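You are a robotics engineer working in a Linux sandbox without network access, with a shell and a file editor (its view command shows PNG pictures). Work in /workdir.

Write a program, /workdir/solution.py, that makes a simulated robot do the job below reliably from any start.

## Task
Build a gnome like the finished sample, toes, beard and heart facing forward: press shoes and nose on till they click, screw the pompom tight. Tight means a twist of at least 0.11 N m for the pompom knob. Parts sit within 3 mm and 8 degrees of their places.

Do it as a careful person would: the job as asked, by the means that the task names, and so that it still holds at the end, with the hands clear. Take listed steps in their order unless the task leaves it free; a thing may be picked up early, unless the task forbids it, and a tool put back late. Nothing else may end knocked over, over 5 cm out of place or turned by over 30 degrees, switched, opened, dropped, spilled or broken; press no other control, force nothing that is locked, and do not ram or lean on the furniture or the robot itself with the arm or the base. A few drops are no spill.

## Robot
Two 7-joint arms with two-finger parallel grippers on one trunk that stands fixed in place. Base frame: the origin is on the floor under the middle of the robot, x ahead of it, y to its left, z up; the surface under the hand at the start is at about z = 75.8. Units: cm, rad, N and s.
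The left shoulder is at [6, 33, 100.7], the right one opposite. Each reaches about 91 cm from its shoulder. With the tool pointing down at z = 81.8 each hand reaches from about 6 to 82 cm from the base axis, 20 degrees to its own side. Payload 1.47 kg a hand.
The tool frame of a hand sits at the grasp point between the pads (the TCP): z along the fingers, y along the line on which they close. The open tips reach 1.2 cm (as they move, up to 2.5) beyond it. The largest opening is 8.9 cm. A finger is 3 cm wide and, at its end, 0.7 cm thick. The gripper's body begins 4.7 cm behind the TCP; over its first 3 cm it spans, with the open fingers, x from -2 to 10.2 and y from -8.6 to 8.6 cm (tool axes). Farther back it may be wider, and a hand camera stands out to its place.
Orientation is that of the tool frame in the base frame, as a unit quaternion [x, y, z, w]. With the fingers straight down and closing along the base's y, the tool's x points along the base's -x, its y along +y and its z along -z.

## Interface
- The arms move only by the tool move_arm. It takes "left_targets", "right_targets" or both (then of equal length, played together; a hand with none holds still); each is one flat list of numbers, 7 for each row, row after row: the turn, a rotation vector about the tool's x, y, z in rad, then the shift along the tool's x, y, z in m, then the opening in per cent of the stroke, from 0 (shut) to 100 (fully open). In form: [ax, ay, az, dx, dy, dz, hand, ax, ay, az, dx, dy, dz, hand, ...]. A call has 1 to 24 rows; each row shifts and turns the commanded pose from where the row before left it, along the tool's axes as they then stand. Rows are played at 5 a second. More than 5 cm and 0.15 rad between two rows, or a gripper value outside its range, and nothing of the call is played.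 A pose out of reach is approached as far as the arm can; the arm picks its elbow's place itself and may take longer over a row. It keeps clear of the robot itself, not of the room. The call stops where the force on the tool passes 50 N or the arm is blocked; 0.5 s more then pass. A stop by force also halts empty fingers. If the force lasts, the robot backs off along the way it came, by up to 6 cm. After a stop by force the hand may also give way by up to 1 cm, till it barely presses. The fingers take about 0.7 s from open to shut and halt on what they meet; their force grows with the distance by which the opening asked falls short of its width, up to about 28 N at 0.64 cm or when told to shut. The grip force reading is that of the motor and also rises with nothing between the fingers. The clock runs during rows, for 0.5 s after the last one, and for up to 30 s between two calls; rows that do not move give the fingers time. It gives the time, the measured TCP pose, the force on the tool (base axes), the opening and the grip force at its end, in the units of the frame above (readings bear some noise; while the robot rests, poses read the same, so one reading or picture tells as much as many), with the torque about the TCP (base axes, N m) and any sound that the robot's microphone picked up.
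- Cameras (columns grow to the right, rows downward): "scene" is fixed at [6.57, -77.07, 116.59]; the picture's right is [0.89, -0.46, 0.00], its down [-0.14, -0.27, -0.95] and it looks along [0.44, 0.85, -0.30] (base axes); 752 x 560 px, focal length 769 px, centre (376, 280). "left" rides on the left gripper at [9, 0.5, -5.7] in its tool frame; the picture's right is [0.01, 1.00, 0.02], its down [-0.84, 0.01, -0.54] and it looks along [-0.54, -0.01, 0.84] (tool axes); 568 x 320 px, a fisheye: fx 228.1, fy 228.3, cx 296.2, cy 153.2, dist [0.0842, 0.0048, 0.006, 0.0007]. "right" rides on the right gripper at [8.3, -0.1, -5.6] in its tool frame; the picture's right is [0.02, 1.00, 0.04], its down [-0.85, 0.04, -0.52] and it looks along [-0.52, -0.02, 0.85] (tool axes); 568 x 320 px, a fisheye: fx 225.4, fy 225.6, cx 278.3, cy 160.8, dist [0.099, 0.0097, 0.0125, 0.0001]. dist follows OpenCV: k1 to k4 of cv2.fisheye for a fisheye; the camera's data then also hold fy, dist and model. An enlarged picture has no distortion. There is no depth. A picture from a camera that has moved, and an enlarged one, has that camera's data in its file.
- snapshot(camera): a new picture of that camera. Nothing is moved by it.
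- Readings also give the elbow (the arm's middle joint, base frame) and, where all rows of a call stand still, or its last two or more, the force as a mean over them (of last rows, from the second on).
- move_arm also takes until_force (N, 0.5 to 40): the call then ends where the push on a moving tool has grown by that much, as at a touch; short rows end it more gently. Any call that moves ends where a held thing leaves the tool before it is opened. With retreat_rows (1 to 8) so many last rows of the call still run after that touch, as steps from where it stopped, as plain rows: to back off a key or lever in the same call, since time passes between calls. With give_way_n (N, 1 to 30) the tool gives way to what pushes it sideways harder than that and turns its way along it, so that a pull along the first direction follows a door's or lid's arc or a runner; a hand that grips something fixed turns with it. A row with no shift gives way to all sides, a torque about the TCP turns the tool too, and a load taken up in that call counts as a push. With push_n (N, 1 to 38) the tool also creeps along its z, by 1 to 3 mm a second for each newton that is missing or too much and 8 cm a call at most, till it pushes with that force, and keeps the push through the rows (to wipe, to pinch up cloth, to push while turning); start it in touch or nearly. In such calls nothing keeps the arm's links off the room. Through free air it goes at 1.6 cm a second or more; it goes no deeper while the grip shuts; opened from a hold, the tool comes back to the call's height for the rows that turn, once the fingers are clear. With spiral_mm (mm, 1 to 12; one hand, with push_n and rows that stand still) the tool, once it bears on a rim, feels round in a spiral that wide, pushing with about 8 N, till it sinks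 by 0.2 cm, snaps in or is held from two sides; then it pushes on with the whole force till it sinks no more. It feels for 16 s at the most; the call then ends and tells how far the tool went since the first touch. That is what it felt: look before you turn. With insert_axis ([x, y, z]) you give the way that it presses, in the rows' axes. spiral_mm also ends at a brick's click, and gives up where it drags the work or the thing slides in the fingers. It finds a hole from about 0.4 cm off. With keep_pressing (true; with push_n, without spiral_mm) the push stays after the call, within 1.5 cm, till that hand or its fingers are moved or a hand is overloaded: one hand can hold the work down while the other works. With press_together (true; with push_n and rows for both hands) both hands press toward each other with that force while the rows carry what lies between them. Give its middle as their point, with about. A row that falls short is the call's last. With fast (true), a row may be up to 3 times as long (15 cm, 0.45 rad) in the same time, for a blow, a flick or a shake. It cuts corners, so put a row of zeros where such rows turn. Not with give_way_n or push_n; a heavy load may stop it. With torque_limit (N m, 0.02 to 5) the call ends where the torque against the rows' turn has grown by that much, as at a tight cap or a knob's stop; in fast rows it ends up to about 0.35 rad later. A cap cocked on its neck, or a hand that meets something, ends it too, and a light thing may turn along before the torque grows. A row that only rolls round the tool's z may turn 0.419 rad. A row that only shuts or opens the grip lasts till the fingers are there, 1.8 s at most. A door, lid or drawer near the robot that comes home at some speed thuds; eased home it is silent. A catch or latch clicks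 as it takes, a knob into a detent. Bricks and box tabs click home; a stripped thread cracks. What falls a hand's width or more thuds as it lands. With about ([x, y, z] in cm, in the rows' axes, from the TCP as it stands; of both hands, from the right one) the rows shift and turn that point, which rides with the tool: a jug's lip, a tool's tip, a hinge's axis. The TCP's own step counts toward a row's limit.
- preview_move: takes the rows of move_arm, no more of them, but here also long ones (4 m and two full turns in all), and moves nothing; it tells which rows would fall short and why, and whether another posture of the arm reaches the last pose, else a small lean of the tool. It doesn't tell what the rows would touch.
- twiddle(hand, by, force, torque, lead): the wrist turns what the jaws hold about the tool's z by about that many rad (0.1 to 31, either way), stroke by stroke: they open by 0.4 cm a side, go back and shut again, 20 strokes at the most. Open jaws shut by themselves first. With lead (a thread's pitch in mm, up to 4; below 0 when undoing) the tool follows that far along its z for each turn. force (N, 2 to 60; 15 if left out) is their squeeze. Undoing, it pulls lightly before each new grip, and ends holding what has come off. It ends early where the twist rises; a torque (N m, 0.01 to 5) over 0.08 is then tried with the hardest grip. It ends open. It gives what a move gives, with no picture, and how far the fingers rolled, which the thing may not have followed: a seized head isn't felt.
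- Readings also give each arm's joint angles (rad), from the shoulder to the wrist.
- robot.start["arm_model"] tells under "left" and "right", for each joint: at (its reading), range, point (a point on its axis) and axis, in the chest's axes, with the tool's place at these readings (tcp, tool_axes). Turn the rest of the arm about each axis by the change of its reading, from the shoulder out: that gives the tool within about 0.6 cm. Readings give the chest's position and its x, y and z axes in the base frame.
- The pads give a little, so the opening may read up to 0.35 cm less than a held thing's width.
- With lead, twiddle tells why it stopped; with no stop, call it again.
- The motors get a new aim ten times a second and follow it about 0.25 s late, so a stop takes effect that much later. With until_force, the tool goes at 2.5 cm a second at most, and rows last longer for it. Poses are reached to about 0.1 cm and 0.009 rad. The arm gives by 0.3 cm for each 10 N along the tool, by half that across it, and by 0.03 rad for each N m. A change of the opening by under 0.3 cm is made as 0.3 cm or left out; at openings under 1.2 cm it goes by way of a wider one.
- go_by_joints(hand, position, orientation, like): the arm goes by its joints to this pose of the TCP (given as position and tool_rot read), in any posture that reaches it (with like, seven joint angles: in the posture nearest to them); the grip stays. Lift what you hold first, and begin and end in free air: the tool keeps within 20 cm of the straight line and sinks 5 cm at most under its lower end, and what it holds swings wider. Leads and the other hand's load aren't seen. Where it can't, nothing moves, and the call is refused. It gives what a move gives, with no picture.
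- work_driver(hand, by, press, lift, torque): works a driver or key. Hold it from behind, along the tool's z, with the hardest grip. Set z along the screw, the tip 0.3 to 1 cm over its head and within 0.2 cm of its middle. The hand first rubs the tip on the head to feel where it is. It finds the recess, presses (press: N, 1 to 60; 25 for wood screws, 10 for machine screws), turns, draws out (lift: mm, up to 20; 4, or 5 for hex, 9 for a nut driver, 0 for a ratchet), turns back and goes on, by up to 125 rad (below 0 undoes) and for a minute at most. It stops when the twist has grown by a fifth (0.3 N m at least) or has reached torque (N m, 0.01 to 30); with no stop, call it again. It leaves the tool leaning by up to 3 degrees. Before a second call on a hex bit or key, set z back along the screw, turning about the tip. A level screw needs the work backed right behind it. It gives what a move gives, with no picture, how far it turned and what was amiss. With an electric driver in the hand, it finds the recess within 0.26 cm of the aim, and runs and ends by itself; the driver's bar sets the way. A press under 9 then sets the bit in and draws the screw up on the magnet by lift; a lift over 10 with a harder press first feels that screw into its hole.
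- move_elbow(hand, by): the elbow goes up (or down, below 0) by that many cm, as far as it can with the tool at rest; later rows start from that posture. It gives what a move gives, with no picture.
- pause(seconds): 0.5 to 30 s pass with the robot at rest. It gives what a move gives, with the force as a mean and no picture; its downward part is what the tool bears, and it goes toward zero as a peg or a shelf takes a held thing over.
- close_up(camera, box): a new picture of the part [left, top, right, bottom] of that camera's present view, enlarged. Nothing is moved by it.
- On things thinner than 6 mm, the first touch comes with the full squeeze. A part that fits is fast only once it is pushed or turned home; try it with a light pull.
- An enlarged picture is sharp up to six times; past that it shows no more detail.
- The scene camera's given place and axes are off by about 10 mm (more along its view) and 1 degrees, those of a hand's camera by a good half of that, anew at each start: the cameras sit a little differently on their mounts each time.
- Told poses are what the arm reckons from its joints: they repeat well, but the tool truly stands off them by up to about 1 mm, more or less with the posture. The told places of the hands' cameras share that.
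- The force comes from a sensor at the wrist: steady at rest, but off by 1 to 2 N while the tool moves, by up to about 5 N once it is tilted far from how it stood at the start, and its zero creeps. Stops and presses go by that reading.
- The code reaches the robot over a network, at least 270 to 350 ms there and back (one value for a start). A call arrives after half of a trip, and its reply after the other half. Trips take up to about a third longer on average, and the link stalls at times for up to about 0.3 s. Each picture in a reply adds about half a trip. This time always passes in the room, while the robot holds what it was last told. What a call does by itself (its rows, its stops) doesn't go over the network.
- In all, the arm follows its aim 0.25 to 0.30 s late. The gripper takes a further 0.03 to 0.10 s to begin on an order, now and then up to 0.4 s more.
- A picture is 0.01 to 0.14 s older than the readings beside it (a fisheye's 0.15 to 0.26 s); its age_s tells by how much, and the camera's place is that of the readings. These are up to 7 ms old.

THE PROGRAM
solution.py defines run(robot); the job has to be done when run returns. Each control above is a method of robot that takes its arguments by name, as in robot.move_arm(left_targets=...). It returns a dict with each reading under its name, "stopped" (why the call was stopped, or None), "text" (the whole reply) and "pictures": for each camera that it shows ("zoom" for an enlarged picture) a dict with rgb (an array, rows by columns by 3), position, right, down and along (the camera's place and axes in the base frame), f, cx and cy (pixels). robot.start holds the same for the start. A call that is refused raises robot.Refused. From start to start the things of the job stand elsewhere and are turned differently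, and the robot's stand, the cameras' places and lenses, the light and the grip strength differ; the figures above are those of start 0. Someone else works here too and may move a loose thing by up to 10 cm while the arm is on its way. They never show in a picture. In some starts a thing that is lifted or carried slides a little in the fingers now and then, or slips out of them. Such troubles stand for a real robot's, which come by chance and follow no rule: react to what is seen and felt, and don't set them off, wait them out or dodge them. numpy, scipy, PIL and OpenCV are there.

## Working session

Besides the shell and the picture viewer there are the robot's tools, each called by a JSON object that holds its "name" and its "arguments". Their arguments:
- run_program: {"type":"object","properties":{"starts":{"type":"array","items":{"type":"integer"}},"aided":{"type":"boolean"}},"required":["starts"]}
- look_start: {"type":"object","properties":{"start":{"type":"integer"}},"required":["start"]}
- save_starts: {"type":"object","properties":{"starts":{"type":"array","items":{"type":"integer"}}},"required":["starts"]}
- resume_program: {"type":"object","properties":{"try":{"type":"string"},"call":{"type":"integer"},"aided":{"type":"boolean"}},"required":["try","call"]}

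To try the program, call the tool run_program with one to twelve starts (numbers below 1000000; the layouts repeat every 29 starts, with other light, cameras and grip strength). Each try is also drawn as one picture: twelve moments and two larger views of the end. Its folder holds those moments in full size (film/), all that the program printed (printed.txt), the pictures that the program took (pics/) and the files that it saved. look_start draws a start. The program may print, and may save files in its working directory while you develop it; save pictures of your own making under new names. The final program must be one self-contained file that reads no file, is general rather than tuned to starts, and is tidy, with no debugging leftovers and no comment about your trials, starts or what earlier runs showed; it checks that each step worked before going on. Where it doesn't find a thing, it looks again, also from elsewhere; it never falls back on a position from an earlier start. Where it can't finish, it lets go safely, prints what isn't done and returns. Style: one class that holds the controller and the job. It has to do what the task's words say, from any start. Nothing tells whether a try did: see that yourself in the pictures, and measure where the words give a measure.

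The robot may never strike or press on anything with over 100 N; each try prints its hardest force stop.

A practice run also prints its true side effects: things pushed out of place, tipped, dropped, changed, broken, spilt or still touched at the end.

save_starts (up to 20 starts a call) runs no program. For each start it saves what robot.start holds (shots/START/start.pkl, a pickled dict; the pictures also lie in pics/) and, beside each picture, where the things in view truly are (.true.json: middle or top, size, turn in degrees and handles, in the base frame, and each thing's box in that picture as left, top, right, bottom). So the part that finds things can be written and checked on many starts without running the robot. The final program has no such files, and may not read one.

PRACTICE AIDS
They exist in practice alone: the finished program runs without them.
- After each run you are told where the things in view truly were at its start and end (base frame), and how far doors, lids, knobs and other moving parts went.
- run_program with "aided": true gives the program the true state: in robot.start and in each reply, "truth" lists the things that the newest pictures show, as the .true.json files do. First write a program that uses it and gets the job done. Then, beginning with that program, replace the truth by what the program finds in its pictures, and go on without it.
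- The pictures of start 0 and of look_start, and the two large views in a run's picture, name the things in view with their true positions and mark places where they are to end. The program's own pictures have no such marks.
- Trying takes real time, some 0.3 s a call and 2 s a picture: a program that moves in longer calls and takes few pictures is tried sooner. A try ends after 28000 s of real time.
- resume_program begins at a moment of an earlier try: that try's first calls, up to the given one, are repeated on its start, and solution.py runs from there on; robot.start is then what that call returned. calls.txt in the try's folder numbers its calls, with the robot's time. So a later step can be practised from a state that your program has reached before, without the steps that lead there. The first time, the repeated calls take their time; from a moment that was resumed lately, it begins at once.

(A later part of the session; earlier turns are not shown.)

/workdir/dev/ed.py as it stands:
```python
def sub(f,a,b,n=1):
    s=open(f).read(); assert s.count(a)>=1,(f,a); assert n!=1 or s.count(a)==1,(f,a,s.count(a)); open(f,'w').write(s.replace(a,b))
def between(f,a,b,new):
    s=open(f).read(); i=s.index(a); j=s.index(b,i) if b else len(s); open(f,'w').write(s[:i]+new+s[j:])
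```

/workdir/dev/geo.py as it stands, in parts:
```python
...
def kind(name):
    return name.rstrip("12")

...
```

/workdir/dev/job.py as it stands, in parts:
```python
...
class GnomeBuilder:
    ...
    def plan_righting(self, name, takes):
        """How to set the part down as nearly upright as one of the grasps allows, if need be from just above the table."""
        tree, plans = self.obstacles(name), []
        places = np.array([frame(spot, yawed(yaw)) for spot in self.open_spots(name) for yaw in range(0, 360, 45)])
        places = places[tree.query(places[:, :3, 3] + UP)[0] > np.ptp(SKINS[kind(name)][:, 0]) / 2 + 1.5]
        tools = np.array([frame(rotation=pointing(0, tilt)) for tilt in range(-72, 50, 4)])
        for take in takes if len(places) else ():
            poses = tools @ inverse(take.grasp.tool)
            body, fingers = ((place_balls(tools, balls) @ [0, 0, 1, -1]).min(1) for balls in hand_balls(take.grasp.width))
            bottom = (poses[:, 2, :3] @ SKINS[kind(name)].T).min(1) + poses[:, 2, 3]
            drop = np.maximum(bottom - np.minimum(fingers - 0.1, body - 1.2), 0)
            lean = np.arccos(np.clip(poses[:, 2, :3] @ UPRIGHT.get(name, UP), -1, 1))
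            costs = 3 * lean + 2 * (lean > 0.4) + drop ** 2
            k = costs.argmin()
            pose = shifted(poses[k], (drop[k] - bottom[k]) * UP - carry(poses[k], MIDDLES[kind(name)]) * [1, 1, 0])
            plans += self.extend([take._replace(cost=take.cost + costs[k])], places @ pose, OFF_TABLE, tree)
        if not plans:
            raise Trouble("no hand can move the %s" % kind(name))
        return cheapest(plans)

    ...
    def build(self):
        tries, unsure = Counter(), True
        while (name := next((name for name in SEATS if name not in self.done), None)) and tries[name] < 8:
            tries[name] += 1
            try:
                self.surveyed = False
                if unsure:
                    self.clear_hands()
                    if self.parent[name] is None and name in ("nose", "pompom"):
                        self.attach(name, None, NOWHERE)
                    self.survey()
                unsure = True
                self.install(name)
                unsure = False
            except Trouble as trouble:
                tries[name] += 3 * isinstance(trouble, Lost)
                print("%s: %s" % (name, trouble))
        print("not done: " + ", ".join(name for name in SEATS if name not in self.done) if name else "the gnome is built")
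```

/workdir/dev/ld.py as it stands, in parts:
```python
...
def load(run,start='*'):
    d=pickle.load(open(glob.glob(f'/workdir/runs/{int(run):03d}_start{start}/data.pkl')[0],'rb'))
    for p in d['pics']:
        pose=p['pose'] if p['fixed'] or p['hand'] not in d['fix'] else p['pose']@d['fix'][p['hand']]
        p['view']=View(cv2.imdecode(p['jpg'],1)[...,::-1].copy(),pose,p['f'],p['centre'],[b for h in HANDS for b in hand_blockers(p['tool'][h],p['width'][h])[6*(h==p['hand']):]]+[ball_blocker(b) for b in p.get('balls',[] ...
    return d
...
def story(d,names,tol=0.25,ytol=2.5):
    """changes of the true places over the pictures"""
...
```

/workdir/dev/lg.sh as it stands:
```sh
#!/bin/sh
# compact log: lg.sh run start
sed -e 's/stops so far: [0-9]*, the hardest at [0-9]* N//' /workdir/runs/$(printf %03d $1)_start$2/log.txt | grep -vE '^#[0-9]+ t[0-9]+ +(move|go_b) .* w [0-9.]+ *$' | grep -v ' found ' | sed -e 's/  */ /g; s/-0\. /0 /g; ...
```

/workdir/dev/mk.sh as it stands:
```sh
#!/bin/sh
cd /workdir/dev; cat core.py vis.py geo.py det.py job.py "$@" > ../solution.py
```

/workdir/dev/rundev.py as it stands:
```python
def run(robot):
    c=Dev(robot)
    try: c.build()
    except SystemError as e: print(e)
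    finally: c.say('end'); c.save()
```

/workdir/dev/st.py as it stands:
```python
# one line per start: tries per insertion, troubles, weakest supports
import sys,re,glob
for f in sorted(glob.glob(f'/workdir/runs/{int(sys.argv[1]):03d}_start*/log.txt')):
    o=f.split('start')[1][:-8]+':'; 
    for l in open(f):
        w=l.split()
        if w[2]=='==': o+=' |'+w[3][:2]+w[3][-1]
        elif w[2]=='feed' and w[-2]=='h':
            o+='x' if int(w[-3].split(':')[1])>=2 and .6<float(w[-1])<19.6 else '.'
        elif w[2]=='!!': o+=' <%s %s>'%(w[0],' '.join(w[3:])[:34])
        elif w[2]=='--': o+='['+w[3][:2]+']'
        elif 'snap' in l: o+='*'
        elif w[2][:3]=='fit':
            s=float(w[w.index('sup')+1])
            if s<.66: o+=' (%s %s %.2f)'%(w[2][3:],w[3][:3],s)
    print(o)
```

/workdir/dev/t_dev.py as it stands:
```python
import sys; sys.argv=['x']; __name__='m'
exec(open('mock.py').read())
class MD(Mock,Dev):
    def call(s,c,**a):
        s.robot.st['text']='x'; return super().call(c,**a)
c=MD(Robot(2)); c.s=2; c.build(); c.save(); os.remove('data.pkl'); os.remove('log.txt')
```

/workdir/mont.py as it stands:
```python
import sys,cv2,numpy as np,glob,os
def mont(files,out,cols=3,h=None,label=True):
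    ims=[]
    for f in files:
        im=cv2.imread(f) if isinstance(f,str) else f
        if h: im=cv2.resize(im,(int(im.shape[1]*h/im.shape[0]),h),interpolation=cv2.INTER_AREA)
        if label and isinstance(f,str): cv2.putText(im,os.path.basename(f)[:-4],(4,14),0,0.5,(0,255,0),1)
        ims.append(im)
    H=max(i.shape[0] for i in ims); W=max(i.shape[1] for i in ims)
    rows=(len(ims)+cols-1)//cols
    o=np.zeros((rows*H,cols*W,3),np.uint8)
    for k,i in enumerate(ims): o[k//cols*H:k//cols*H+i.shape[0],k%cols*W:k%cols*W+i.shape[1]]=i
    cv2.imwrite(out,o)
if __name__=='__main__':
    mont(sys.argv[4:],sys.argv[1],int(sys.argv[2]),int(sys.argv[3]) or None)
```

{"name": "resume_program", "arguments": {"try": "024_start313", "call": 252, "aided": true}}

```text
start 313: the program ran to its end; ended at 2349 s after 1014 calls; force stops 0; side effects: gnome hat on the floor; picture: runs/025_start313/film.png
truly, at the start (base frame, cm): log slice base middle [49.9, -1.4, 86.3], turned 175.0 degrees; gnome body middle [47.5, -25.2, 78.9], turned 140.0 degrees; gnome beard middle [60.7, 18.3, 81.6], turned -115.0 degrees; gnome hat middle [43.9, -36.5, 80.0], turned 17.0 degrees; heart pick middle [53.0, -16.7, 76.2], turned -77.0 degrees; gnome shoe middle [53.5, -27.4, 76.7], turned -52.0 degrees; gnome shoe middle [42.7, -10.6, 76.7], turned 139.0 degrees; gnome nose middle [61.0, -7.1, 76.6], turned 139.0 degrees; pompom knob middle [50.6, 13.4, 77.0], turned 12.0 degrees; sample sign middle [49.0, 30.2, 77.6], turned -62.0 degrees; finished sample gnome middle [58.9, 35.2, 87.1], turned -77.0 degrees; drying stand middle [59.7, 16.0, 79.7], turned -115.0 degrees; small wooden heart middle [68.7, -7.3, 76.5], turned 40.0 degrees
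truly, at the end (base frame, cm): log slice base middle [50.0, -1.2, 86.3], turned 176.0 degrees; gnome body middle [50.2, -1.3, 81.1], turned -46.0 degrees; gnome beard middle [50.2, -0.8, 83.6], turned 177.0 degrees; gnome hat middle [8.6, -39.4, 1.6], turned 128.0 degrees; heart pick middle [44.6, 0.3, 82.2], turned 175.0 degrees; gnome shoe middle [48.4, 4.0, 78.9], turned 177.0 degrees; gnome shoe middle [52.4, 3.8, 78.9], turned 177.0 degrees; gnome nose middle [50.4, 2.7, 85.9], turned -3.0 degrees; pompom knob middle [51.1, 14.0, 77.0], turned 42.0 degrees; finished sample gnome middle [58.9, 35.2, 87.1], turned -77.0 degrees; sample sign middle [49.0, 30.2, 77.6], turned -62.0 degrees; drying stand middle [59.7, 16.0, 79.7], turned -115.0 degrees; pliers middle [75.4, 27.1, 76.7], turned 112.0 degrees; round pin dish middle [84.9, 28.5, 76.7], turned 86.0 degrees
truly, parts that move: heat tool switch slides from 0 (shut) to 13 (open) mm: -0 at the start, -0 to -0 on the way, -0 at the end
shoe2: the shoe has rolled off
nose: the beard slipped out
hat: the hat slipped out
on the floor
```

```bash
cd /workdir/dev; ./lg.sh 25 313 | sed -n '1,/== body/p' | grep -E "DROP|examine|!!|set down|==|grip|feed|shoe2|heard" | cut -c1-150| head -32; echo; ./lg.sh 25 313 | sed -n '/DROP beard/,/== heart/p' | grep -E "DROP|examine|!!|set down|==|grip|feed|beard|heard" | cut -c1-150 | head -20;  ./lg.sh 25 313 | tail -n 5; cat > /tmp/a.py <<'E'
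exec(open('ld.py').read())
d=load(25,313); story(d,['pompom'])
E
python /tmp/a.py
```

```text
#318 t562 fit8 shoe2 None [52.35 7.6 77.65] -97.4 d [-0.01 -0.03 0] [0.3 0 0.8] sup 0.79 len 57 err [0.1 -0.1 -0.1] 180
#318 t562 == shoe2
#318 t562 -- set down shoe2
#326 t595 fit9 shoe2 None [52.33 7.6 77.72] -96.8 d [-0.02 0.02 -0.07] [-0.3 0 -0.6] sup 0.94 len 26 err [0.1 -0.1 0] -180
#333 t607 grip l [52.46 8.43 78.92] F [-0.6, -0.2, 0.2] tw -0.01 w 2.45 G 27.8 tilt -24
#334 t607 fit10 shoe2 left [52.26 7.62 77.72] -95.3 d [-0.01 0.06 0] [-0.5 -0.1 -1.4] sup 0.94 len 8 err [0 -0.1 0] -178
#340 t624 fit11 shoe2 left [50.55 -11.96 84.75] -86.6 d [-0.02 -0.01 0.04] [0.1 -0.6 -0.3] sup 0.91 len 9 err [0 0 0.] -86
#351 t639 feed 0.17:-0 0.39:0 0.65:0 0.89:-0 1.14:0 1.37:-0 1.64:-0 1.75:2 1.75:5 h 0.26
#380 t689 -- examine12 shoe2 [55. -12. 77.5] True [56.4 -12.1 76.4] tilt 158 true [([48.5, 3.9, 78.9], 0), ([56.3, -12.0, 76.5], 158)]
#380 t689 == shoe2
#380 t689 -- set down shoe2
#388 t732 fit13 shoe2 None [56.56 -11.95 77.65] -151.0 d [-0.07 0.01 -0.04] [0 0 -0.1] sup 1.00 len 20 err [0.1 -0.1 -0.1] -180
#392 t740 grip r [57.92 -11.2 78.78] F [0.5, -0.2, -0.3] tw -0.00 w 2.48 G 27.9 tilt 12
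#393 t740 fit14 shoe2 right [56.57 -11.96 77.62] -149.8 d [0 -0.01 0.03] [-0.5 -0.2 -1.1] sup 0.98 len 4 err [0.1 -0.1 -0.1] -179
#401 t752 fit18 shoe2 right [61. -3.96 82.5] 90.5 d [0.01 -0.02 -0.07] [-0.6 0.4 -0.6] sup 0.98 len 4 err [0.1 -0.1 0.1] -0
#415 t772 feed 0.19:0 0.36:0 0.59:0 0.85:0 1.09:0 1.40:0 1.58:0 1.69:2 1.69:6 h 0.06
#442 t821 -- examine19 shoe2 [61. 2.1 77.6] True [60.9 3.4 76.5] tilt 157 true [([48.5, 3.9, 78.9], 0), ([60.8, 3.5, 76.5], 158)]
#442 t821 == shoe2
#442 t821 -- set down shoe2
#450 t864 fit20 shoe2 None [60.91 3.65 77.66] -121.5 d [0.01 0.04 0.01] [-0.3 0 -0.6] sup 0.97 len 19 err [0 0 -0.1] -180
#454 t871 grip l [61.87 5.23 78.55] F [-0.5, -0.4, 0.0] tw -0.01 w 2.48 G 27.7 tilt 24
#455 t871 fit21 shoe2 left [60.93 3.64 77.65] -120.2 d [0 -0.02 0.01] [-0.6 -0.1 -1.2] sup 0.95 len 5 err [0.1 0 -0.1] -177
#464 t889 fit25 shoe2 left [49.08 -12.03 82.3] 2.9 d [0.01 -0.02 -0.01] [-0.5 -0.5 -0.5] sup 1.00 len 5 err [0.1 -0.1 -0.1] 3
#475 t904 feed 0.23:0 0.48:0 0.69:0 0.92:-0 1.20:0 1.44:-0 1.69:-0 1.83:2 1.84:6 h -0.15
#504 t954 -- examine26 shoe2 [55. -12. 77.7] False [0.6 0 1.] tilt 0 true [([48.5, 3.9, 78.9], 0), ([52.5, -11.3, 76.7], 0)]
#504 t954 !! the shoe has rolled off
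#591 t1119 -- examine35 shoe2 [52.6 -11.6 76.8] True [52.6 -11.3 76.6] tilt 0 true [([48.5, 3.9, 78.9], 0), ([52.5, -11.3, 76.7], 0)]
#591 t1119 == shoe2
#591 t1119 -- set down shoe2
#599 t1160 fit36 shoe2 None [52.02 -11.19 75.58] -20.3 d [0.03 -0.06 0.02] [0 0 0.1] sup 0.99 len 28 err [0.1 -0.1 -0.1] -0
#606 t1172 grip r [52.58 -11.47 78.4] F [0.3, -0.3, -0.3] tw -0.02 w 3.75 G 27.9 tilt 0
#607 t1172 fit37 shoe2 right [52.04 -11.21 75.56] -21.5 d [0.03 -0.01 -0.03] [0 0 -1.2] sup 0.95 len 10 err [0 0 -0.1] -1

#839 t1541 -- DROP beard+ mid [58.08 16.5 89.45]
#840 t1543 move l [59.23 17.51 91.78] F [-0.6, 0.2, -0.3] tw 0.00 w 0.0 heard: thud
#840 t1543 !! clear the beard slipped out
#840 t1543 !! the beard slipped out
#930 t1714 -- examine83 beard [67.8 8.4 78.6] False [0.6 0 -0.8] tilt 0 true [([40.8, 4.3, 78.6], 71)]
#951 t1775 -- examine84 beard [31.8 32.8 78.6] False [0.6 0 -0.8] tilt 0 true [([40.8, 4.3, 78.6], 71)]
#973 t1842 -- examine85 beard [41.4 6. 78.6] True [40.9 4.3 78.6] tilt 91 true [([40.8, 4.3, 78.6], 71)]
#973 t1842 == nose
#973 t1842 -- set down beard
#981 t1885 fit86 beard None [40.77 5.29 78.51] -23.0 d [0.04 -0.08 0.03] [0 0.3 -0.1] sup 0.93 len 96 err [0.1 0 0.1] 91
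#986 t1895 grip l [42.4 6.95 79.8] F [-0.2, -0.2, -0.3] tw 0.06 w 5.72 G 27.9 tilt -44
#987 t1895 fit87 beard left [40.3 5.14 78.6] -39.4 d [-0.32 -0.2 -0.32] [-2.2 15.5 -0.9] sup 0.72 len 45 err [0.2 0.2 0.2] 88
#992 t1908 fit88 beard left [60.92 18.82 90.97] 169.1 d [0.01 0.07 -0.18] [-2. -2.5 -1.] sup 0.89 len 47 err [0 0.2 0.1] 2
#1005 t1926 feed 0.24:-0 0.52:-0 0.70:-0 0.95:0 1.21:0 1.43:0 1.66:-0 1.70:3 h -1.87
#1010 t1935 == nose
#1018 t1950 fit89 beard None [61.35 17.91 82.48] 169.1 d [-0.11 0.13 -0.04] [0 -0.1 -0.9] sup 0.95 len 54 err [0.1 -0.1 0] 0
#1022 t1959 grip l [61.38 17.91 85.23] F [-0.4, -0.3, -0.4] tw -0.01 w 5.6 G 28.0 tilt 0
#1023 t1959 fit90 beard left [61.36 17.92 82.46] 170.1 d [-0.01 -0.01 -0.02] [0.1 0.1 1.] sup 0.89 len 18 err [0.1 -0.1 0] 1
#1029 t1970 fit93 beard left [57. -13.95 84.56] -115.5 d [-0.02 -0.01 0.02] [0 -0.2 -0.3] sup 0.93 len 18 err [0.1 0.1 0] 1
#1037 t1984 fit94 nose beard [56.47 -15.07 87.78] -114.5 d [0.05 0.04 0.13] [0 0 0.] sup 0.99 len 14 err [0.1 -0.1 0]
#1257 t2333 fit135 base None [50.21 -1.33 75.78] 86.9 d [0.07 -0.01 0.15] [0 0 0.1] sup 0.88 len 49 err [0.2 -0.1 0.2] 1
#1258 t2336 -- DROP hat mid [44.91 -33.55 83.54]
#1259 t2338 move r [45.33 -33.14 90.13] F [0.0, -0.2, -0.5] tw 0.01 w 0.0 heard: thud, thud
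#1259 t2338 !! the hat slipped out
#1266 t2349 end
#257  pompom[50.6, 13.4, 77.0] 12
#847  pompom[51.1, 14.0, 77.0] 42
```

```bash
cd /workdir/dev; export OMP_NUM_THREADS=1; python - <<'E'
from ed import *
sub('job.py',"costs = 3 * lean + 2 * (lean > 0.4) + drop ** 2","costs = 3 * lean + 4 * (lean > (0.8 if kind(name) == \"shoe\" else 0.4)) + drop ** 2")
sub('job.py',"tries[name] < 8","tries[name] < 14")
sub('job.py',"3 * isinstance(trouble, Lost)","6 * isinstance(trouble, Lost)")
E
python t_dev.py; ./mk.sh aid.py rundev.py
```

```text
the gnome is built
```

{"name": "run_program", "arguments": {"starts": [315,316,317,318,340,341,342,343], "aided": true}}

```text
start 315: the program ran to its end; ended at 1846 s after 1132 calls; force stops 0; side effects: none; picture: runs/026_start315/film.png
truly, at the start (base frame, cm): log slice base middle [52.4, -14.2, 87.6], turned -111.0 degrees; gnome body middle [52.3, -33.8, 80.2], turned 140.0 degrees; gnome beard middle [57.4, 9.0, 82.8], turned -75.0 degrees; gnome hat middle [41.3, -35.2, 81.3], turned -79.0 degrees; heart pick middle [57.4, -4.3, 77.5], turned 82.0 degrees; gnome shoe middle [44.9, -44.7, 77.9], turned -59.0 degrees; gnome shoe middle [42.5, -0.7, 77.9], turned -162.0 degrees; gnome nose middle [42.7, -10.5, 77.9], turned -175.0 degrees; pompom knob middle [37.3, -24.9, 78.2], turned -68.0 degrees; sample sign middle [46.8, 27.2, 78.9], turned -124.0 degrees; finished sample gnome middle [60.1, 22.6, 88.4], turned -83.0 degrees; loose rose head middle [67.3, -33.9, 79.1], turned -124.0 degrees; drying stand middle [57.7, 6.5, 81.0], turned -83.0 degrees; small wooden heart middle [69.7, -24.2, 77.8], turned 61.0 degrees; small wooden heart middle [70.4, -15.8, 77.8], turned 70.0 degrees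; loose rose head middle [76.2, -29.8, 79.1], turned 85.0 degrees
truly, at the end (base frame, cm): log slice base middle [51.8, -13.9, 87.6], turned -111.0 degrees; gnome body middle [52.0, -13.9, 82.4], turned 42.0 degrees; gnome beard middle [51.5, -13.7, 84.8], turned -111.0 degrees; gnome hat middle [52.0, -13.9, 92.7], turned 117.0 degrees; heart pick middle [49.0, -18.5, 83.4], turned -112.0 degrees; gnome shoe middle [47.8, -10.1, 80.1], turned -113.0 degrees; gnome shoe middle [46.3, -13.8, 80.1], turned -111.0 degrees; gnome nose middle [48.2, -12.4, 87.2], turned -111.0 degrees; pompom knob middle [51.9, -13.9, 98.4], turned 76.0 degrees; sample sign middle [46.8, 27.2, 78.9], turned -124.0 degrees
truly, parts that move: heat tool switch slides from 0 (shut) to 13 (open) mm: -0 at the start, -0 to -0 on the way, -0 at the end
body: the body is not where it was
hat: the hat slipped out
the gnome is built

start 316: the program ran to its end; ended at 1625 s after 973 calls; force stops 2, the hardest at 50 N; side effects: gnome hat is still touched; picture: runs/026_start316/film.png
truly, at the start (base frame, cm): log slice base middle [51.9, -18.1, 87.6], turned -99.0 degrees; gnome body middle [38.1, -40.5, 80.1], turned 11.0 degrees; gnome beard middle [59.0, 9.0, 82.8], turned -104.0 degrees; gnome hat middle [52.2, -35.2, 81.3], turned -93.0 degrees; heart pick middle [43.5, -1.9, 77.4], turned 149.0 degrees; gnome shoe middle [43.1, -24.0, 77.9], turned -51.0 degrees; gnome shoe middle [48.1, 7.2, 77.9], turned -178.0 degrees; gnome nose middle [40.7, -34.5, 77.9], turned 79.0 degrees; pompom knob middle [39.4, -13.1, 78.2], turned 165.0 degrees; sample sign middle [46.8, 17.6, 78.8], turned -113.0 degrees; finished sample gnome middle [63.3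, 22.8, 88.4], turned -102.0 degrees; drying stand middle [58.5, 6.6, 80.9], turned -104.0 degrees; loose rose head middle [60.1, -39.7, 79.0], turned -85.0 degrees; loose rose head middle [69.7, -28.2, 79.0], turned -68.0 degrees; small wooden heart middle [71.4, -18.3, 77.7], turned 40.0 degrees; pliers middle [73.0, 4.0, 77.9], turned 59.0 degrees
truly, at the end (base frame, cm): log slice base middle [52.4, -17.6, 90.9], turned -96.0 degrees; gnome body middle [52.6, -17.4, 85.7], turned -44.0 degrees; gnome beard middle [52.0, -17.3, 88.1], turned -104.0 degrees; gnome hat middle [52.5, -17.4, 96.0], turned 0.0 degrees; heart pick middle [51.2, -23.1, 86.8], turned 77.0 degrees; gnome shoe middle [47.1, -19.0, 83.5], turned -97.0 degrees; gnome shoe middle [47.5, -15.0, 83.4], turned -98.0 degrees; gnome nose middle [48.6, -16.5, 90.5], turned 76.0 degrees; pompom knob middle [52.5, -17.5, 101.8], turned -86.0 degrees; small wooden heart middle [71.4, -18.3, 77.7], turned 40.0 degrees; loose rose head middle [69.7, -28.2, 79.0], turned -68.0 degrees; loose rose head middle [60.1, -39.7, 79.0], turned -85.0 degrees; hot glue stick middle [76.0, -8.0, 77.7], turned 94.0 degrees; drying stand middle [58.5, 6.6, 80.9], turned -104.0 degrees; small wooden heart middle [77.3, -24.2, 77.7], turned 60.0 degrees; pliers middle [73.0, 4.0, 77.9], turned 59.0 degrees
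truly, parts that move: heat tool switch slides from 0 (shut) to 13 (open) mm: -0 at the start, -0 to -0 on the way, -0 at the end
shoe1: missed the shoe
pompom: stopped in row 1 (left hand): the force on the tool passed its limit at 50 N (the readings are from after the stop); the commanded pose is now the measured one
beard: the beard is not in the hand as it should be
beard: no clear way for the right arm
beard: no clear way for the right arm
beard: no clear way for the right arm
beard: no clear way for the right arm
beard: no clear way for the right arm
beard: no clear way for the right arm
beard: no clear way for the right arm
beard: no clear way for the right arm
beard: no clear way for the right arm
beard: no clear way for the right arm
beard: no clear way for the right arm
beard: no clear way for the right arm
not done: beard, heart

start 317: the program ran to its end; ended at 1295 s after 744 calls; force stops 0; side effects: none; picture: runs/026_start317/film.png
truly, at the start (base frame, cm): log slice base middle [50.0, -6.0, 87.3], turned -104.0 degrees; gnome body middle [50.9, -32.9, 79.9], turned -26.0 degrees; gnome beard middle [58.7, 15.5, 82.6], turned -108.0 degrees; gnome hat middle [39.4, -23.7, 81.0], turned 162.0 degrees; heart pick middle [62.2, 0.7, 77.2], turned -8.0 degrees; gnome shoe middle [37.7, -14.5, 77.7], turned 39.0 degrees; gnome shoe middle [46.7, 16.8, 77.7], turned -117.0 degrees; gnome nose middle [41.9, 9.7, 77.6], turned -41.0 degrees; pompom knob middle [44.0, -18.4, 78.0], turned 84.0 degrees; sample sign middle [49.8, 26.2, 78.6], turned -64.0 degrees; loose rose head middle [59.9, -31.8, 78.8], turned -128.0 degrees; loose rose head middle [64.8, -20.3, 78.8], turned -116.0 degrees; drying stand middle [58.0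, 13.0, 80.7], turned -108.0 degrees; finished sample gnome middle [62.2, 30.8, 88.1], turned -99.0 degrees; loose rose head middle [64.7, -42.9, 78.8], turned -129.0 degrees; small wooden heart middle [69.1, -8.5, 77.5], turned 41.0 degrees
truly, at the end (base frame, cm): log slice base middle [50.0, -6.0, 87.3], turned -105.0 degrees; gnome body middle [50.1, -5.9, 82.1], turned -42.0 degrees; gnome beard middle [49.6, -5.8, 84.6], turned -105.0 degrees; gnome hat middle [50.2, -5.9, 92.4], turned 132.0 degrees; heart pick middle [47.8, -11.1, 83.2], turned -107.0 degrees; gnome shoe middle [45.6, -2.7, 79.9], turned -105.0 degrees; gnome shoe middle [44.6, -6.5, 79.9], turned -106.0 degrees; gnome nose middle [46.2, -4.9, 86.9], turned -105.0 degrees; pompom knob middle [50.2, -5.9, 98.2], turned 149.0 degrees; sample sign middle [49.8, 26.2, 78.6], turned -64.0 degrees
truly, parts that move: heat tool switch slides from 0 (shut) to 13 (open) mm: 0 at the start, 0 to 0 on the way, 0 at the end
the gnome is built

start 318: the program ran to its end; ended at 1039 s after 617 calls; force stops 0; side effects: none; picture: runs/026_start318/film.png
truly, at the start (base frame, cm): log slice base middle [56.6, 6.3, 86.1], turned -64.0 degrees; gnome body middle [54.1, -12.8, 78.6], turned 137.0 degrees; gnome beard middle [53.8, 33.5, 81.3], turned -77.0 degrees; gnome hat middle [42.4, 10.5, 79.8], turned 37.0 degrees; heart pick middle [53.8, 19.4, 75.9], turned -57.0 degrees; gnome shoe middle [37.4, 27.9, 76.4], turned 97.0 degrees; gnome shoe middle [60.2, -6.0, 76.4], turned 92.0 degrees; gnome nose middle [42.0, 18.4, 76.4], turned -150.0 degrees; pompom knob middle [48.3, -16.2, 76.7], turned -161.0 degrees; drying stand middle [54.4, 31.1, 79.4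], turned -77.0 degrees; sample sign middle [36.2, 44.1, 77.3], turned -44.0 degrees; finished sample gnome middle [47.9, 47.6, 86.9], turned -64.0 degrees; small wooden heart middle [68.3, 14.4, 76.2], turned 31.0 degrees; pliers middle [63.6, 37.7, 76.4], turned 121.0 degrees; hot glue stick middle [71.6, 21.1, 76.2], turned 108.0 degrees; hot glue stick middle [71.4, 26.9, 76.2], turned 128.0 degrees
truly, at the end (base frame, cm): log slice base middle [56.5, 6.2, 86.1], turned -64.0 degrees; gnome body middle [54.1, -12.8, 78.6], turned 137.0 degrees; gnome beard middle [53.8, 33.5, 81.3], turned -77.0 degrees; gnome hat middle [42.4, 10.5, 79.8], turned 37.0 degrees; heart pick middle [53.8, 19.4, 75.9], turned -57.0 degrees; gnome shoe middle [37.4, 27.9, 76.4], turned 97.0 degrees; gnome shoe middle [52.8, 2.3, 78.6], turned -64.0 degrees; gnome nose middle [42.0, 18.4, 76.4], turned -150.0 degrees; pompom knob middle [48.3, -16.2, 76.7], turned -161.0 degrees; sample sign middle [36.2, 44.1, 77.3], turned -44.0 degrees; finished sample gnome middle [47.9, 47.6, 86.9], turned -64.0 degrees; drying stand middle [54.4, 31.1, 79.4], turned -77.0 degrees
shoe1: missed the shoe
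shoe1: the shoe did not click
shoe1: the shoe did not click
shoe1: the shoe did not click
shoe1: the shoe did not click
too many surveys

start 340: the program ran to its end; ended at 1106 s after 692 calls; force stops 0; side effects: none; picture: runs/026_start340/film.png
truly, at the start (base frame, cm): log slice base middle [43.8, -9.0, 86.6], turned 113.0 degrees; gnome body middle [27.5, -14.1, 79.2], turned -43.0 degrees; gnome beard middle [43.9, 21.7, 81.9], turned -66.0 degrees; gnome hat middle [45.2, -33.4, 80.3], turned -141.0 degrees; heart pick middle [39.6, 6.6, 76.5], turned -117.0 degrees; gnome shoe middle [38.5, -28.3, 77.0], turned -135.0 degrees; gnome shoe middle [33.2, -6.5, 77.0], turned 67.0 degrees; gnome nose middle [35.5, -23.5, 76.9], turned -31.0 degrees; pompom knob middle [29.4, 9.3, 77.3], turned 79.0 degrees; finished sample gnome middle [40.7, 35.2, 87.4], turned -79.0 degrees; drying stand middle [45.0, 19.5, 80.0], turned -66.0 degrees; loose rose head middle [58.2, -14.9, 78.1], turned -71.0 degrees; sample sign middle [30.2, 27.1, 77.9], turned -56.0 degrees; loose rose head middle [57.1, -24.2, 78.1], turned -92.0 degrees; small wooden heart middle [59.1, -3.9, 76.8], turned 23.0 degrees; hot glue stick middle [57.9, 4.3, 76.8], turned 139.0 degrees
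truly, at the end (base frame, cm): log slice base middle [43.8, -8.9, 86.6], turned 113.0 degrees; gnome body middle [43.7, -9.1, 81.4], turned 15.0 degrees; gnome beard middle [44.2, -8.8, 83.9], turned 113.0 degrees; gnome hat middle [36.2, -35.1, 80.3], turned -143.0 degrees; heart pick middle [42.6, -3.6, 82.5], turned 112.0 degrees; gnome shoe middle [49.3, -8.9, 79.2], turned 107.0 degrees; gnome shoe middle [47.7, -5.2, 79.2], turned 113.0 degrees; gnome nose middle [47.4, -7.4, 86.2], turned 113.0 degrees; pompom knob middle [29.4, 9.3, 77.3], turned 79.0 degrees; small wooden heart middle [59.1, -3.9, 76.8], turned 23.0 degrees; loose rose head middle [58.2, -14.9, 78.1], turned -71.0 degrees; hot glue stick middle [57.9, 4.3, 76.8], turned 139.0 degrees; drying stand middle [45.0, 19.5, 80.0], turned -66.0 degrees; loose rose head middle [57.1, -24.2, 78.1], turned -92.0 degrees; small wooden heart middle [66.3, -6.3, 76.8], turned 131.0 degrees; hot glue stick middle [61.2, 14.7, 76.8], turned 84.0 degrees
truly, parts that move: heat tool switch slides from 0 (shut) to 13 (open) mm: -0 at the start, -0 to -0 on the way, -0 at the end
shoe2: the hat is not where it was
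heart: no clear way for the right arm
heart: no clear way for the right arm
heart: no clear way for the right arm
heart: no clear way for the right arm
heart: no clear way for the right arm
heart: no clear way for the right arm
heart: no clear way for the right arm
heart: no clear way for the right arm
heart: no clear way for the right arm
heart: no clear way for the right arm
heart: no clear way for the right arm
heart: no clear way for the right arm
heart: no clear way for the right arm
heart: no clear way for the right arm
not done: heart, hat, pompom

start 341: the program ran to its end; ended at 1379 s after 793 calls; force stops 0; side effects: none; picture: runs/026_start341/film.png
truly, at the start (base frame, cm): log slice base middle [62.7, -1.2, 87.3], turned -111.0 degrees; gnome body middle [46.9, -31.6, 79.9], turned 35.0 degrees; gnome beard middle [67.4, 25.8, 82.6], turned -95.0 degrees; gnome hat middle [65.4, -28.7, 81.0], turned 146.0 degrees; heart pick middle [60.4, 14.1, 77.2], turned -119.0 degrees; gnome shoe middle [57.9, -14.2, 77.7], turned 144.0 degrees; gnome shoe middle [56.2, -28.9, 77.7], turned 154.0 degrees; gnome nose middle [57.4, 31.2, 77.6], turned -6.0 degrees; pompom knob middle [52.8, 3.9, 78.0], turned 4.0 degrees; drying stand middle [67.3, 23.3, 80.7], turned -95.0 degrees; sample sign middle [58.8, 42.2, 78.6], turned -87.0 degrees; finished sample gnome middle [71.2, 41.6, 88.1], turned -85.0 degrees; spare floral wire middle [69.5, -39.6, 77.0]
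truly, at the end (base frame, cm): log slice base middle [62.0, -0.9, 87.3], turned -109.0 degrees; gnome body middle [62.1, -0.8, 82.1], turned -55.0 degrees; gnome beard middle [61.5, -0.6, 84.6], turned -109.0 degrees; gnome hat middle [62.1, -0.8, 92.4], turned -129.0 degrees; heart pick middle [59.2, -5.8, 83.2], turned 70.0 degrees; gnome shoe middle [56.5, -1.1, 79.9], turned -109.0 degrees; gnome shoe middle [57.8, 2.7, 79.9], turned -109.0 degrees; gnome nose middle [58.3, 0.5, 86.9], turned -109.0 degrees; pompom knob middle [62.1, -0.9, 98.2], turned 144.0 degrees; sample sign middle [58.8, 42.2, 78.6], turned -87.0 degrees
truly, parts that move: heat tool switch slides from 0 (shut) to 13 (open) mm: 0 at the start, 0 to 0 on the way, 0 at the end
the gnome is built

start 342: the program ran to its end; ended at 2243 s after 1297 calls; force stops 0; side effects: none; picture: runs/026_start342/film.png
truly, at the start (base frame, cm): log slice base middle [49.9, -1.4, 86.3], turned 175.0 degrees; gnome body middle [47.5, -25.2, 78.9], turned 140.0 degrees; gnome beard middle [60.7, 18.3, 81.6], turned -115.0 degrees; gnome hat middle [43.9, -36.5, 80.0], turned 17.0 degrees; heart pick middle [53.0, -16.7, 76.2], turned -77.0 degrees; gnome shoe middle [53.5, -27.4, 76.7], turned -52.0 degrees; gnome shoe middle [42.7, -10.6, 76.7], turned 139.0 degrees; gnome nose middle [61.0, -7.1, 76.6], turned 139.0 degrees; pompom knob middle [50.6, 13.4, 77.0], turned 12.0 degrees; loose rose head middle [70.4, -23.5, 77.8], turned -114.0 degrees; sample sign middle [49.0, 30.2, 77.6], turned -62.0 degrees; small wooden heart middle [68.7, -7.3, 76.5], turned 40.0 degrees; loose rose head middle [72.0, -15.1, 77.8], turned -64.0 degrees; finished sample gnome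 middle [58.9, 35.2, 87.1], turned -77.0 degrees; drying stand middle [59.7, 16.0, 79.7], turned -115.0 degrees; loose rose head middle [75.9, -33.4, 77.8], turned -154.0 degrees
truly, at the end (base frame, cm): log slice base middle [49.7, -1.3, 86.3], turned 176.0 degrees; gnome body middle [49.7, -1.5, 81.1], turned -57.0 degrees; gnome beard middle [60.1, 18.7, 81.6], turned -119.0 degrees; gnome hat middle [43.9, -36.5, 80.0], turned 17.0 degrees; heart pick middle [53.0, -16.7, 76.2], turned -77.0 degrees; gnome shoe middle [48.2, 3.9, 78.9], turned 175.0 degrees; gnome shoe middle [52.2, 3.6, 78.9], turned 176.0 degrees; gnome nose middle [58.8, 19.3, 78.4], turned 100.0 degrees; pompom knob middle [50.6, 13.4, 77.0], turned 12.0 degrees; sample sign middle [49.0, 30.2, 77.6], turned -62.0 degrees; finished sample gnome middle [58.9, 35.2, 87.1], turned -77.0 degrees
truly, parts that move: heat tool switch slides from 0 (shut) to 13 (open) mm: 0 at the start, 0 to 0 on the way, 0 at the end
shoe2: the body is not where it was
nose: missed the beard
nose: cannot find: nose
nose: cannot find: nose
not done: nose, beard, heart, hat, pompom

start 343: the program ran to its end; ended at 1601 s after 996 calls; force stops 0; side effects: none; picture: runs/026_start343/film.png
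truly, at the start (base frame, cm): log slice base middle [48.4, -11.6, 87.3], turned -114.0 degrees; gnome body middle [53.6, -35.4, 79.9], turned 5.0 degrees; gnome beard middle [65.4, 10.3, 82.6], turned -136.0 degrees; gnome hat middle [39.3, -37.1, 81.0], turned 68.0 degrees; heart pick middle [53.1, 17.8, 77.2], turned -79.0 degrees; gnome shoe middle [46.2, -25.4, 77.7], turned -17.0 degrees; gnome shoe middle [65.2, -13.9, 77.7], turned 123.0 degrees; gnome nose middle [60.1, -10.5, 77.6], turned -114.0 degrees; pompom knob middle [58.3, -17.0, 78.0], turned -116.0 degrees; loose rose head middle [65.9, -34.7, 78.8], turned -113.0 degrees; loose rose head middle [70.3, -25.9, 78.8], turned -126.0 degrees; sample sign middle [56.7, 28.2, 78.6], turned -139.0 degrees; drying stand middle [63.7, 8.5, 80.7], turned -136.0 degrees; loose rose head middle [72.5, -41.6, 78.8], turned 170.0 degrees; finished sample gnome middle [69.1, 24.1, 88.1], turned -94.0 degrees; small wooden heart middle [75.5, -14.7, 77.5], turned 73.0 degrees
truly, at the end (base frame, cm): log slice base middle [48.4, -11.4, 87.3], turned -113.0 degrees; gnome body middle [48.6, -11.3, 82.1], turned -65.0 degrees; gnome beard middle [48.1, -11.1, 84.6], turned -112.0 degrees; gnome hat middle [48.6, -11.4, 92.4], turned 152.0 degrees; heart pick middle [45.3, -16.0, 83.2], turned -112.0 degrees; gnome shoe middle [43.0, -11.1, 79.9], turned -113.0 degrees; gnome shoe middle [44.5, -7.5, 79.9], turned -113.0 degrees; gnome nose middle [44.9, -9.8, 86.9], turned -112.0 degrees; pompom knob middle [48.6, -11.4, 98.2], turned 19.0 degrees
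truly, parts that move: heat tool switch slides from 0 (shut) to 13 (open) mm: -0 at the start, -0 to -0 on the way, -0 at the end
shoe1: missed the shoe
shoe1: the shoe has turned on its peg
the gnome is built
```

```bash
cd /workdir/dev; python st.py 26 | cut -c1-700;  ./lg.sh 26 316 | sed -n '/== pompom/,$p' | cut -c1-160 | head -64
```

```text
315: |sh1.*. |sh2 (21 bod 0.52)..* |boy (32 bod 0.17) <#296 the body is not where it was> (36 bod 0.01)[ex] |boy.. |noe..*[se]. |bed (76 bas 0.00).. |het[se]. |het[wa].. |hat <#761 the hat slipped out>[ex] |hat[se].[ex] |hat.. |pom. |het.
316: |sh1 <#91 missed the shoe> (9 sho 0.00)[ex] |sh1.*. |sh2 (23 bas 0.00) (24 bod 0.59) (25 hat 0.00) (29 bas 0.00)..* |boy (37 bas 0.00) (38 hat 0.00).. |noe (55 hat 0.57)..*[se]. |bed (71 bas 0.00).. |het[wa].. |hat (98 bas 0.00).. |pom (113 bas 0.00)x <#825 stopped in row 1 (left hand): the > |pom (123 bas 0.65) |bed (132 bea 0.62) (133 bea 0.20) <#971 the beard is not in the hand as it>[se] <#973 clear no clear way for the right a>[se] <#973 clear no clear way for the right a>[se] <#973 clear no clear way for the right a>[se] <#973 clear no clear way for the right a>[se] <#973 clear no clear way for the right a>[se] <#973 clear no clear way for the right a>[se] <#973 clear no clear way
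317: |sh1..* |sh2..* |boy (27 hat 0.00).. |noe (39 hat 0.00).*.[se]. |bed (59 bas 0.00).. |het[wa].. |hat (90 bas 0.00).. |pom (101 bas 0.00)x
318: |sh1 <#93 missed the shoe> (9 sho 0.00)[ex] |sh1..* <#264 the shoe did not click> |sh1. <#380 the shoe did not click> |sh1. <#500 the shoe did not click> |sh1. <#617 the shoe did not click>
340: |sh1..* |sh2 (12 bas 0.00) (14 hat 0.00) <#181 the hat is not where it was>[se]. (18 hat 0.00)[ex] |sh2..* |boy (40 hat 0.00).. |noe.*.[se]. |bed (69 bea 0.64).. |bed. |het (92 hat 0.00)[wa].. <#692 clear no clear way for the right a> <#692 no clear way for the right arm> <#692 clear no clear way for the right a> <#692 clear no clear way for the right a> <#692 clear no clear way for the right a> <#692 clear no clear way for the right a> <#692 clear no clear way for the right a> <#692 clear no clear way for the right a> <#692 clear no clear way for the right a> <#692 clear no clear way for the right a> <#692 clear no clear way for the right a> <#692 clear no clear way for the right a> <#
341: |sh1..* |sh2 (12 bas 0.00) (18 bas 0.00).*. |boy (25 bas 0.00).. |noe[se]x |noe..*[se]. |bed (64 bas 0.00).. |het (74 bas 0.00) (75 hat 0.57)[wa].. |hat (91 bas 0.00).. |pom (106 bas 0.00)x
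342: |sh1 (5 bas 0.00)..* |sh2 (13 bod 0.06) <#175 the body is not where it was>[se]. (18 bod 0.06)[ex] |sh2.*. |boy.. |noe (49 bas 0.00)..[se].[sq] <#524 missed the beard> (69 nos 0.23)[ex][ex][ex][ex][ex][ex][ex][ex][ex][ex][ex][ex][ex][ex][ex][ex][ex][ex]
343: |sh1 <#93 missed the shoe> (9 sho 0.00)[ex] |sh1.. <#237 the shoe has turned on its peg> |sh1.* |sh2 (44 bas 0.00)..* |boy.. |noe.*.[se]. |bed (85 bas 0.00).. |het[wa].. |het. |hat.. |pomx
#706 t1156 == pompom
#715 t1173 fit111 pompom None [39.39 -13.15 76.8] -150.0 d [0.01 -0.01 -0.07] [0 0 -0.] sup 1.00 len 19 err [0 -0.1 0]
#719 t1182 grip r [39.43 -13.14 79.67] F [0.7, 0.0, -0.8] tw 0.02 w 2.91 G 27.7 tilt 0
#720 t1182 fit112 pompom right [39.39 -13.14 76.79] -149.8 d [0 -0.01 0] [0 0 0.2] sup 0.98 len 7 err [0 0 -0.]
#722 t1186 fit113 base None [51.69 -18.14 76.9] 172.9 d [0 0 0.] [0 0 0.] sup 0.00 len 0 err [0.1 0.1 0] -0
#726 t1192 fit114 pompom right [51.79 -18.08 100.41] -157.0 d [0.01 0.01 -0.03] [0 0 0.1] sup 0.98 len 7 err [0 0 0.]
#731 t1198 fit115 base None [51.68 -18.1 76.85] 173.0 d [0.02 -0.03 -0.05] [0.3 -0.2 0.1] sup 0.84 len 146 err [0.1 0.1 0] 0
#736 t1204 fit116 pompom right [51.81 -18.01 99.1] -24.3 d [0.04 0 0.05] [0 0 0.] sup 0.98 len 10 err [0 -0.1 0]
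#736 t1204 fit117 base None [51.62 -18.12 76.85] 173.0 d [0.06 0.02 0] [0 0 -0.] sup 0.81 len 11 err [0.1 0.1 0] 0
#742 t1212 feed 0.22:-0 0.44:-0 0.47:2 0.80:-1 0.82:3 h 0.70
#755 t1233 feed 0.27:0 0.46:2 0.48:7 0.48:9 0.48:14 0.48:17 0.49:19
#756 t1236 spin 4.29 r [51.77 -18.15 100.45] F [2.2, -3.1, 3.2] tw 0.04 w 2.91
#761 t1246 grip r [51.68 -18.09 99.94] F [-0.6, -3.5, 0.6] tw 0.00 w 2.88 G 27.4 tilt -0
#762 t1251 spin 4.59 r [51.84 -18.26 99.82] F [1.7, -4.3, 2.6] tw 0.04 w 2.88
#769 t1263 grip r [51.74 -18.17 99.95] F [-1.4, -3.3, 0.4] tw 0.02 w 2.91 G 28.3 tilt 0
#770 t1266 spin 4.61 r [51.88 -18.19 99.92] F [2.1, -4.4, 2.8] tw 0.03 w 2.91
#776 t1277 grip r [51.8 -18.2 99.93] F [1.7, -2.9, -0.6] tw 0.02 w 2.91 G 28.0 tilt 0
#777 t1280 spin 4.61 r [51.91 -18.26 99.85] F [2.8, -4.0, 2.9] tw 0.02 w 2.91
#783 t1291 grip r [51.69 -18.22 99.92] F [-0.4, -3.5, 0.3] tw 0.02 w 2.88 G 28.1 tilt 0
#784 t1292 move r [51.85 -18.05 99.86] F [2.0, -0.7, -0.4] tw 0.01 w 2.88 stopped in row 3 (left hand): the force on the tool passed its limit at 50 N (the read
#784 t1292 spin 4.60 r [51.85 -18.05 99.86] F [2.0, -0.7, -0.4] tw 0.01 w 2.88
#789 t1298 feed 0.00:4 0.00:8 0.01:12 0.01:16 0.02:20
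#790 t1299 spin 0.07 r [51.86 -18.07 99.88] F [1.9, -2.1, -0.7] tw 0.02 w 2.88
#791 t1300 spin 0.07 r [51.87 -18.08 99.87] F [3.0, -1.7, -0.6] tw 0.03 w 2.88
#792 t1301 spin 0.07 r [51.87 -18.07 99.87] F [2.5, -1.1, -0.4] tw 0.01 w 2.88
#793 t1302 spin 0.07 r [51.87 -18.08 99.87] F [2.2, -1.2, -0.6] tw 0.02 w 2.88
#794 t1303 spin 0.07 r [51.88 -18.1 99.87] F [2.8, -1.5, -0.8] tw 0.03 w 2.88
#795 t1304 spin 0.07 r [51.86 -18.06 99.89] F [3.2, -2.4, -0.7] tw 0.04 w 2.88
#796 t1305 spin 0.07 r [51.89 -18.08 99.88] F [3.5, -1.1, -0.7] tw 0.03 w 2.88
#797 t1306 spin 0.07 r [51.92 -18.08 99.88] F [3.1, -1.3, -0.2] tw 0.04 w 2.88
#798 t1307 spin 0.07 r [51.91 -18.07 99.89] F [2.8, -1.4, -0.6] tw 0.05 w 2.88
#799 t1308 spin 0.07 r [51.93 -18.07 99.89] F [3.2, -1.2, -0.6] tw 0.03 w 2.88
#800 t1312 spin 2.94 r [51.87 -18.18 99.94] F [1.4, -4.3, 3.3] tw 0.03 w 2.88
#807 t1324 grip r [51.78 -18.17 99.93] F [1.3, -3.0, -0.1] tw 0.02 w 2.91 G 28.1 tilt 0
#808 t1329 spin 4.59 r [51.83 -18.22 99.83] F [2.2, -3.8, 2.1] tw 0.02 w 2.91
#814 t1339 grip r [51.7 -18.17 99.92] F [-0.5, -3.0, 1.0] tw 0.03 w 2.91 G 27.9 tilt 0
#815 t1344 spin 4.60 r [51.81 -18.17 99.84] F [1.9, -3.6, 3.4] tw 0.02 w 2.88
#821 t1355 grip r [51.71 -18.19 99.97] F [-0.2, -3.1, 0.6] tw 0.02 w 2.91 G 28.1 tilt 0
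#822 t1360 spin 4.60 r [51.89 -18.25 99.89] F [2.3, -4.0, 3.0] tw 0.02 w 2.91
#823 t1362 move r [51.89 -18.29 99.9] F [0.8, -0.4, -0.2] tw 0.01 w 4.28 stopped in row 1 (left hand): the force on the tool passed its limit at 50 N (the readi
#825 t1365 !! stopped in row 1 (left hand): the force on the tool passed its limit at 50 N (the readings are from after the stop); the commanded pose is now the
#865 t1431 tour left edge 70 table 76.91
#898 t1483 tour right edge 63 table 76.91
#898 t1483 fit118 base None [52. -18.49 76.88] 172.9 d [-0.42 0.32 0.03] [0.2 0 -0.1] sup 0.66 len 491 err [0.2 0.2 0] -0
#898 t1483 fit119 sample None [63.48 23.14 76.85] 168.6 d [-0.01 -0.01 0] [0 0 0.] sup 0.87 len 210 
#898 t1483 fit120 pompom base [51.98 -18.53 97.08] -24.5 d [-0.12 -0.09 -0.65] [0 0 0.] sup 0.96 len 47 err [0 0 -0.]
#898 t1483 == pompom
#906 t1498 fit121 pompom base [52. -18.52 97.07] -159.5 d [-0.02 -0.01 -0.01] [0 0 -0.] sup 1.00 len 19 err [0 0 -0.]
#910 t1504 grip r [51.97 -18.56 99.97] F [0.8, -1.2, -0.3] tw 0.02 w 2.91 G 27.4 tilt 0
#911 t1504 fit122 pompom right [52. -18.53 97.07] -159.3 d [0 0.01 0] [0 0 0.2] sup 0.95 len 7 err [0 0 -0.]
#923 t1524 feed 0.34:0 0.49:2 0.50:7 0.50:10 0.50:12 0.50:16 0.51:20
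#924 t1527 move r [51.94 -18.52 99.86] F [-0.5, 0.0, 1.1] tw -0.00 w 2.91 stopped in row 5 (right hand): the torque grew by the amount asked; the commanded pose
#924 t1527 spin 1.94 r [51.94 -18.52 99.86] F [-0.5, 0.0, 1.1] tw -0.00 w 2.91
#929 t1532 feed 0.01:3 0.01:7 0.02:11 0.02:15 0.02:18
#930 t1533 spin 0.07 r [51.98 -18.54 99.86] F [3.1, -0.4, -0.2] tw 0.08 w 2.88
#931 t1534 spin 0.07 r [51.98 -18.5 99.86] F [3.3, -0.6, -0.3] tw 0.13 w 2.88
#932 t1535 spin 0.07 r [51.99 -18.54 99.86] F [2.4, -0.2, -0.5] tw 0.16 w 2.88
#933 t1536 spin 0.07 r [51.99 -18.52 99.86] F [3.3, -0.8, -0.1] tw 0.17 w 2.88
#934 t1538 spin 0.07 r [51.99 -18.49 99.88] F [2.2, 0.0, -0.4] tw 0.11 w 2.88
#935 t1539 spin 0.07 r [51.99 -18.51 99.88] F [2.0, -0.9, -0.4] tw 0.21 w 2.88
#936 t1540 spin 0.07 r [52. -18.5 99.88] F [3.5, -0.9, 0.0] tw 0.28 w 2.91
#944 t1556 inspect
#955 t1579 fit123 base None [52.63 -17.3 76.84] 174.2 d [-0.48 -1.25 -0.04] [0 -0.1 1.4] sup 0.65 len 255 err [0.2 0.2 0] 1
#955 t1579 fit124 hat base [52.65 -17.3 88.28] -80.6 d [-0.01 -0.01 0.04] [0 0 0.] sup 0.93 len 56 err [0 0 0.1]
```

```bash
cd /workdir/dev; ./lg.sh 26 318 | grep -E "feed|heard|grip|shoe1 base|!!|==" | cut -c1-200 | head -22
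```

```text
#79 t140 == shoe1
#93 t194 !! missed the shoe
#190 t359 == shoe1
#203 t405 grip r [65.81 -6.16 78.16] F [0.4, 0.5, 0.5] tw -0.01 w 2.48 G 28.5 tilt -7
#227 t440 feed 0.20:0 0.42:0 0.60:0 0.74:1 0.93:0 h 0.26
#237 t451 feed 0.20:1 0.23:3 0.23:5 0.24:7 0.25:10 0.28:13 0.29:13 0.34:16 h -0.01
#238 t452 move r [53.09 2.41 80.32] F [-0.6, -0.3, -0.3] tw -0.01 w 2.48 heard: snap
#245 t461 fit19 shoe1 base [53.37 2.59 77.44] -154.2 d [0.04 0.01 -0.06] [0 0 0.] sup 0.98 len 27 err [0 0 -0.1] -0
#261 t482 feed 0.31:0 0.33:3 0.34:8 0.34:12 0.34:14 0.34:18 0.35:21 0.35:25 0.35:29 0.35:34 0.36:37 0.37:42
#264 t489 !! the shoe did not click
#331 t596 fit28 shoe1 base [53.45 2.69 77.52] -154.5 d [-0.03 0 0.04] [0 0 -0.6] sup 0.92 len 70 err [0 0.1 0] -0
#331 t596 == shoe1
#341 t617 fit30 shoe1 base [53.43 2.62 77.6] -154.1 d [0.06 0.05 0.08] [0 0 0.3] sup 0.98 len 27 err [-0.1 0 0] -0
#345 t624 grip l [52.8 2.29 80.65] F [-0.4, 1.1, 1.2] tw 0.00 w 2.44 G 27.7 tilt 21
#354 t634 feed 0.00:3 0.00:6 -0.00:9 -0.00:11 0.02:13 0.13:15 h -0.07
#362 t645 fit33 shoe1 base [53.37 2.62 77.6] -154.1 d [0.12 0.04 0.07] [0 0 -0.2] sup 0.98 len 27 err [0 0 0.1] -0
#376 t663 feed 0.27:0 0.45:3 0.45:7 0.46:11 0.47:15 0.47:19 0.48:22 0.48:26 0.49:30 0.49:35 0.50:40
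#380 t672 !! the shoe did not click
#447 t777 fit42 shoe1 base [53.45 2.67 77.52] -154.1 d [-0.08 -0.02 -0.01] [0 0 0.1] sup 0.93 len 70 err [0 0.1 0] -0
#447 t777 == shoe1
#457 t799 fit44 shoe1 base [53.44 2.63 77.55] -154.1 d [0.03 0.03 0.03] [0 0 -0.] sup 0.94 len 27 err [0 0 -0.] -0
#464 t810 grip l [52.81 2.22 80.59] F [-0.3, 0.4, 0.2] tw 0.01 w 2.44 G 27.3 tilt 21
```

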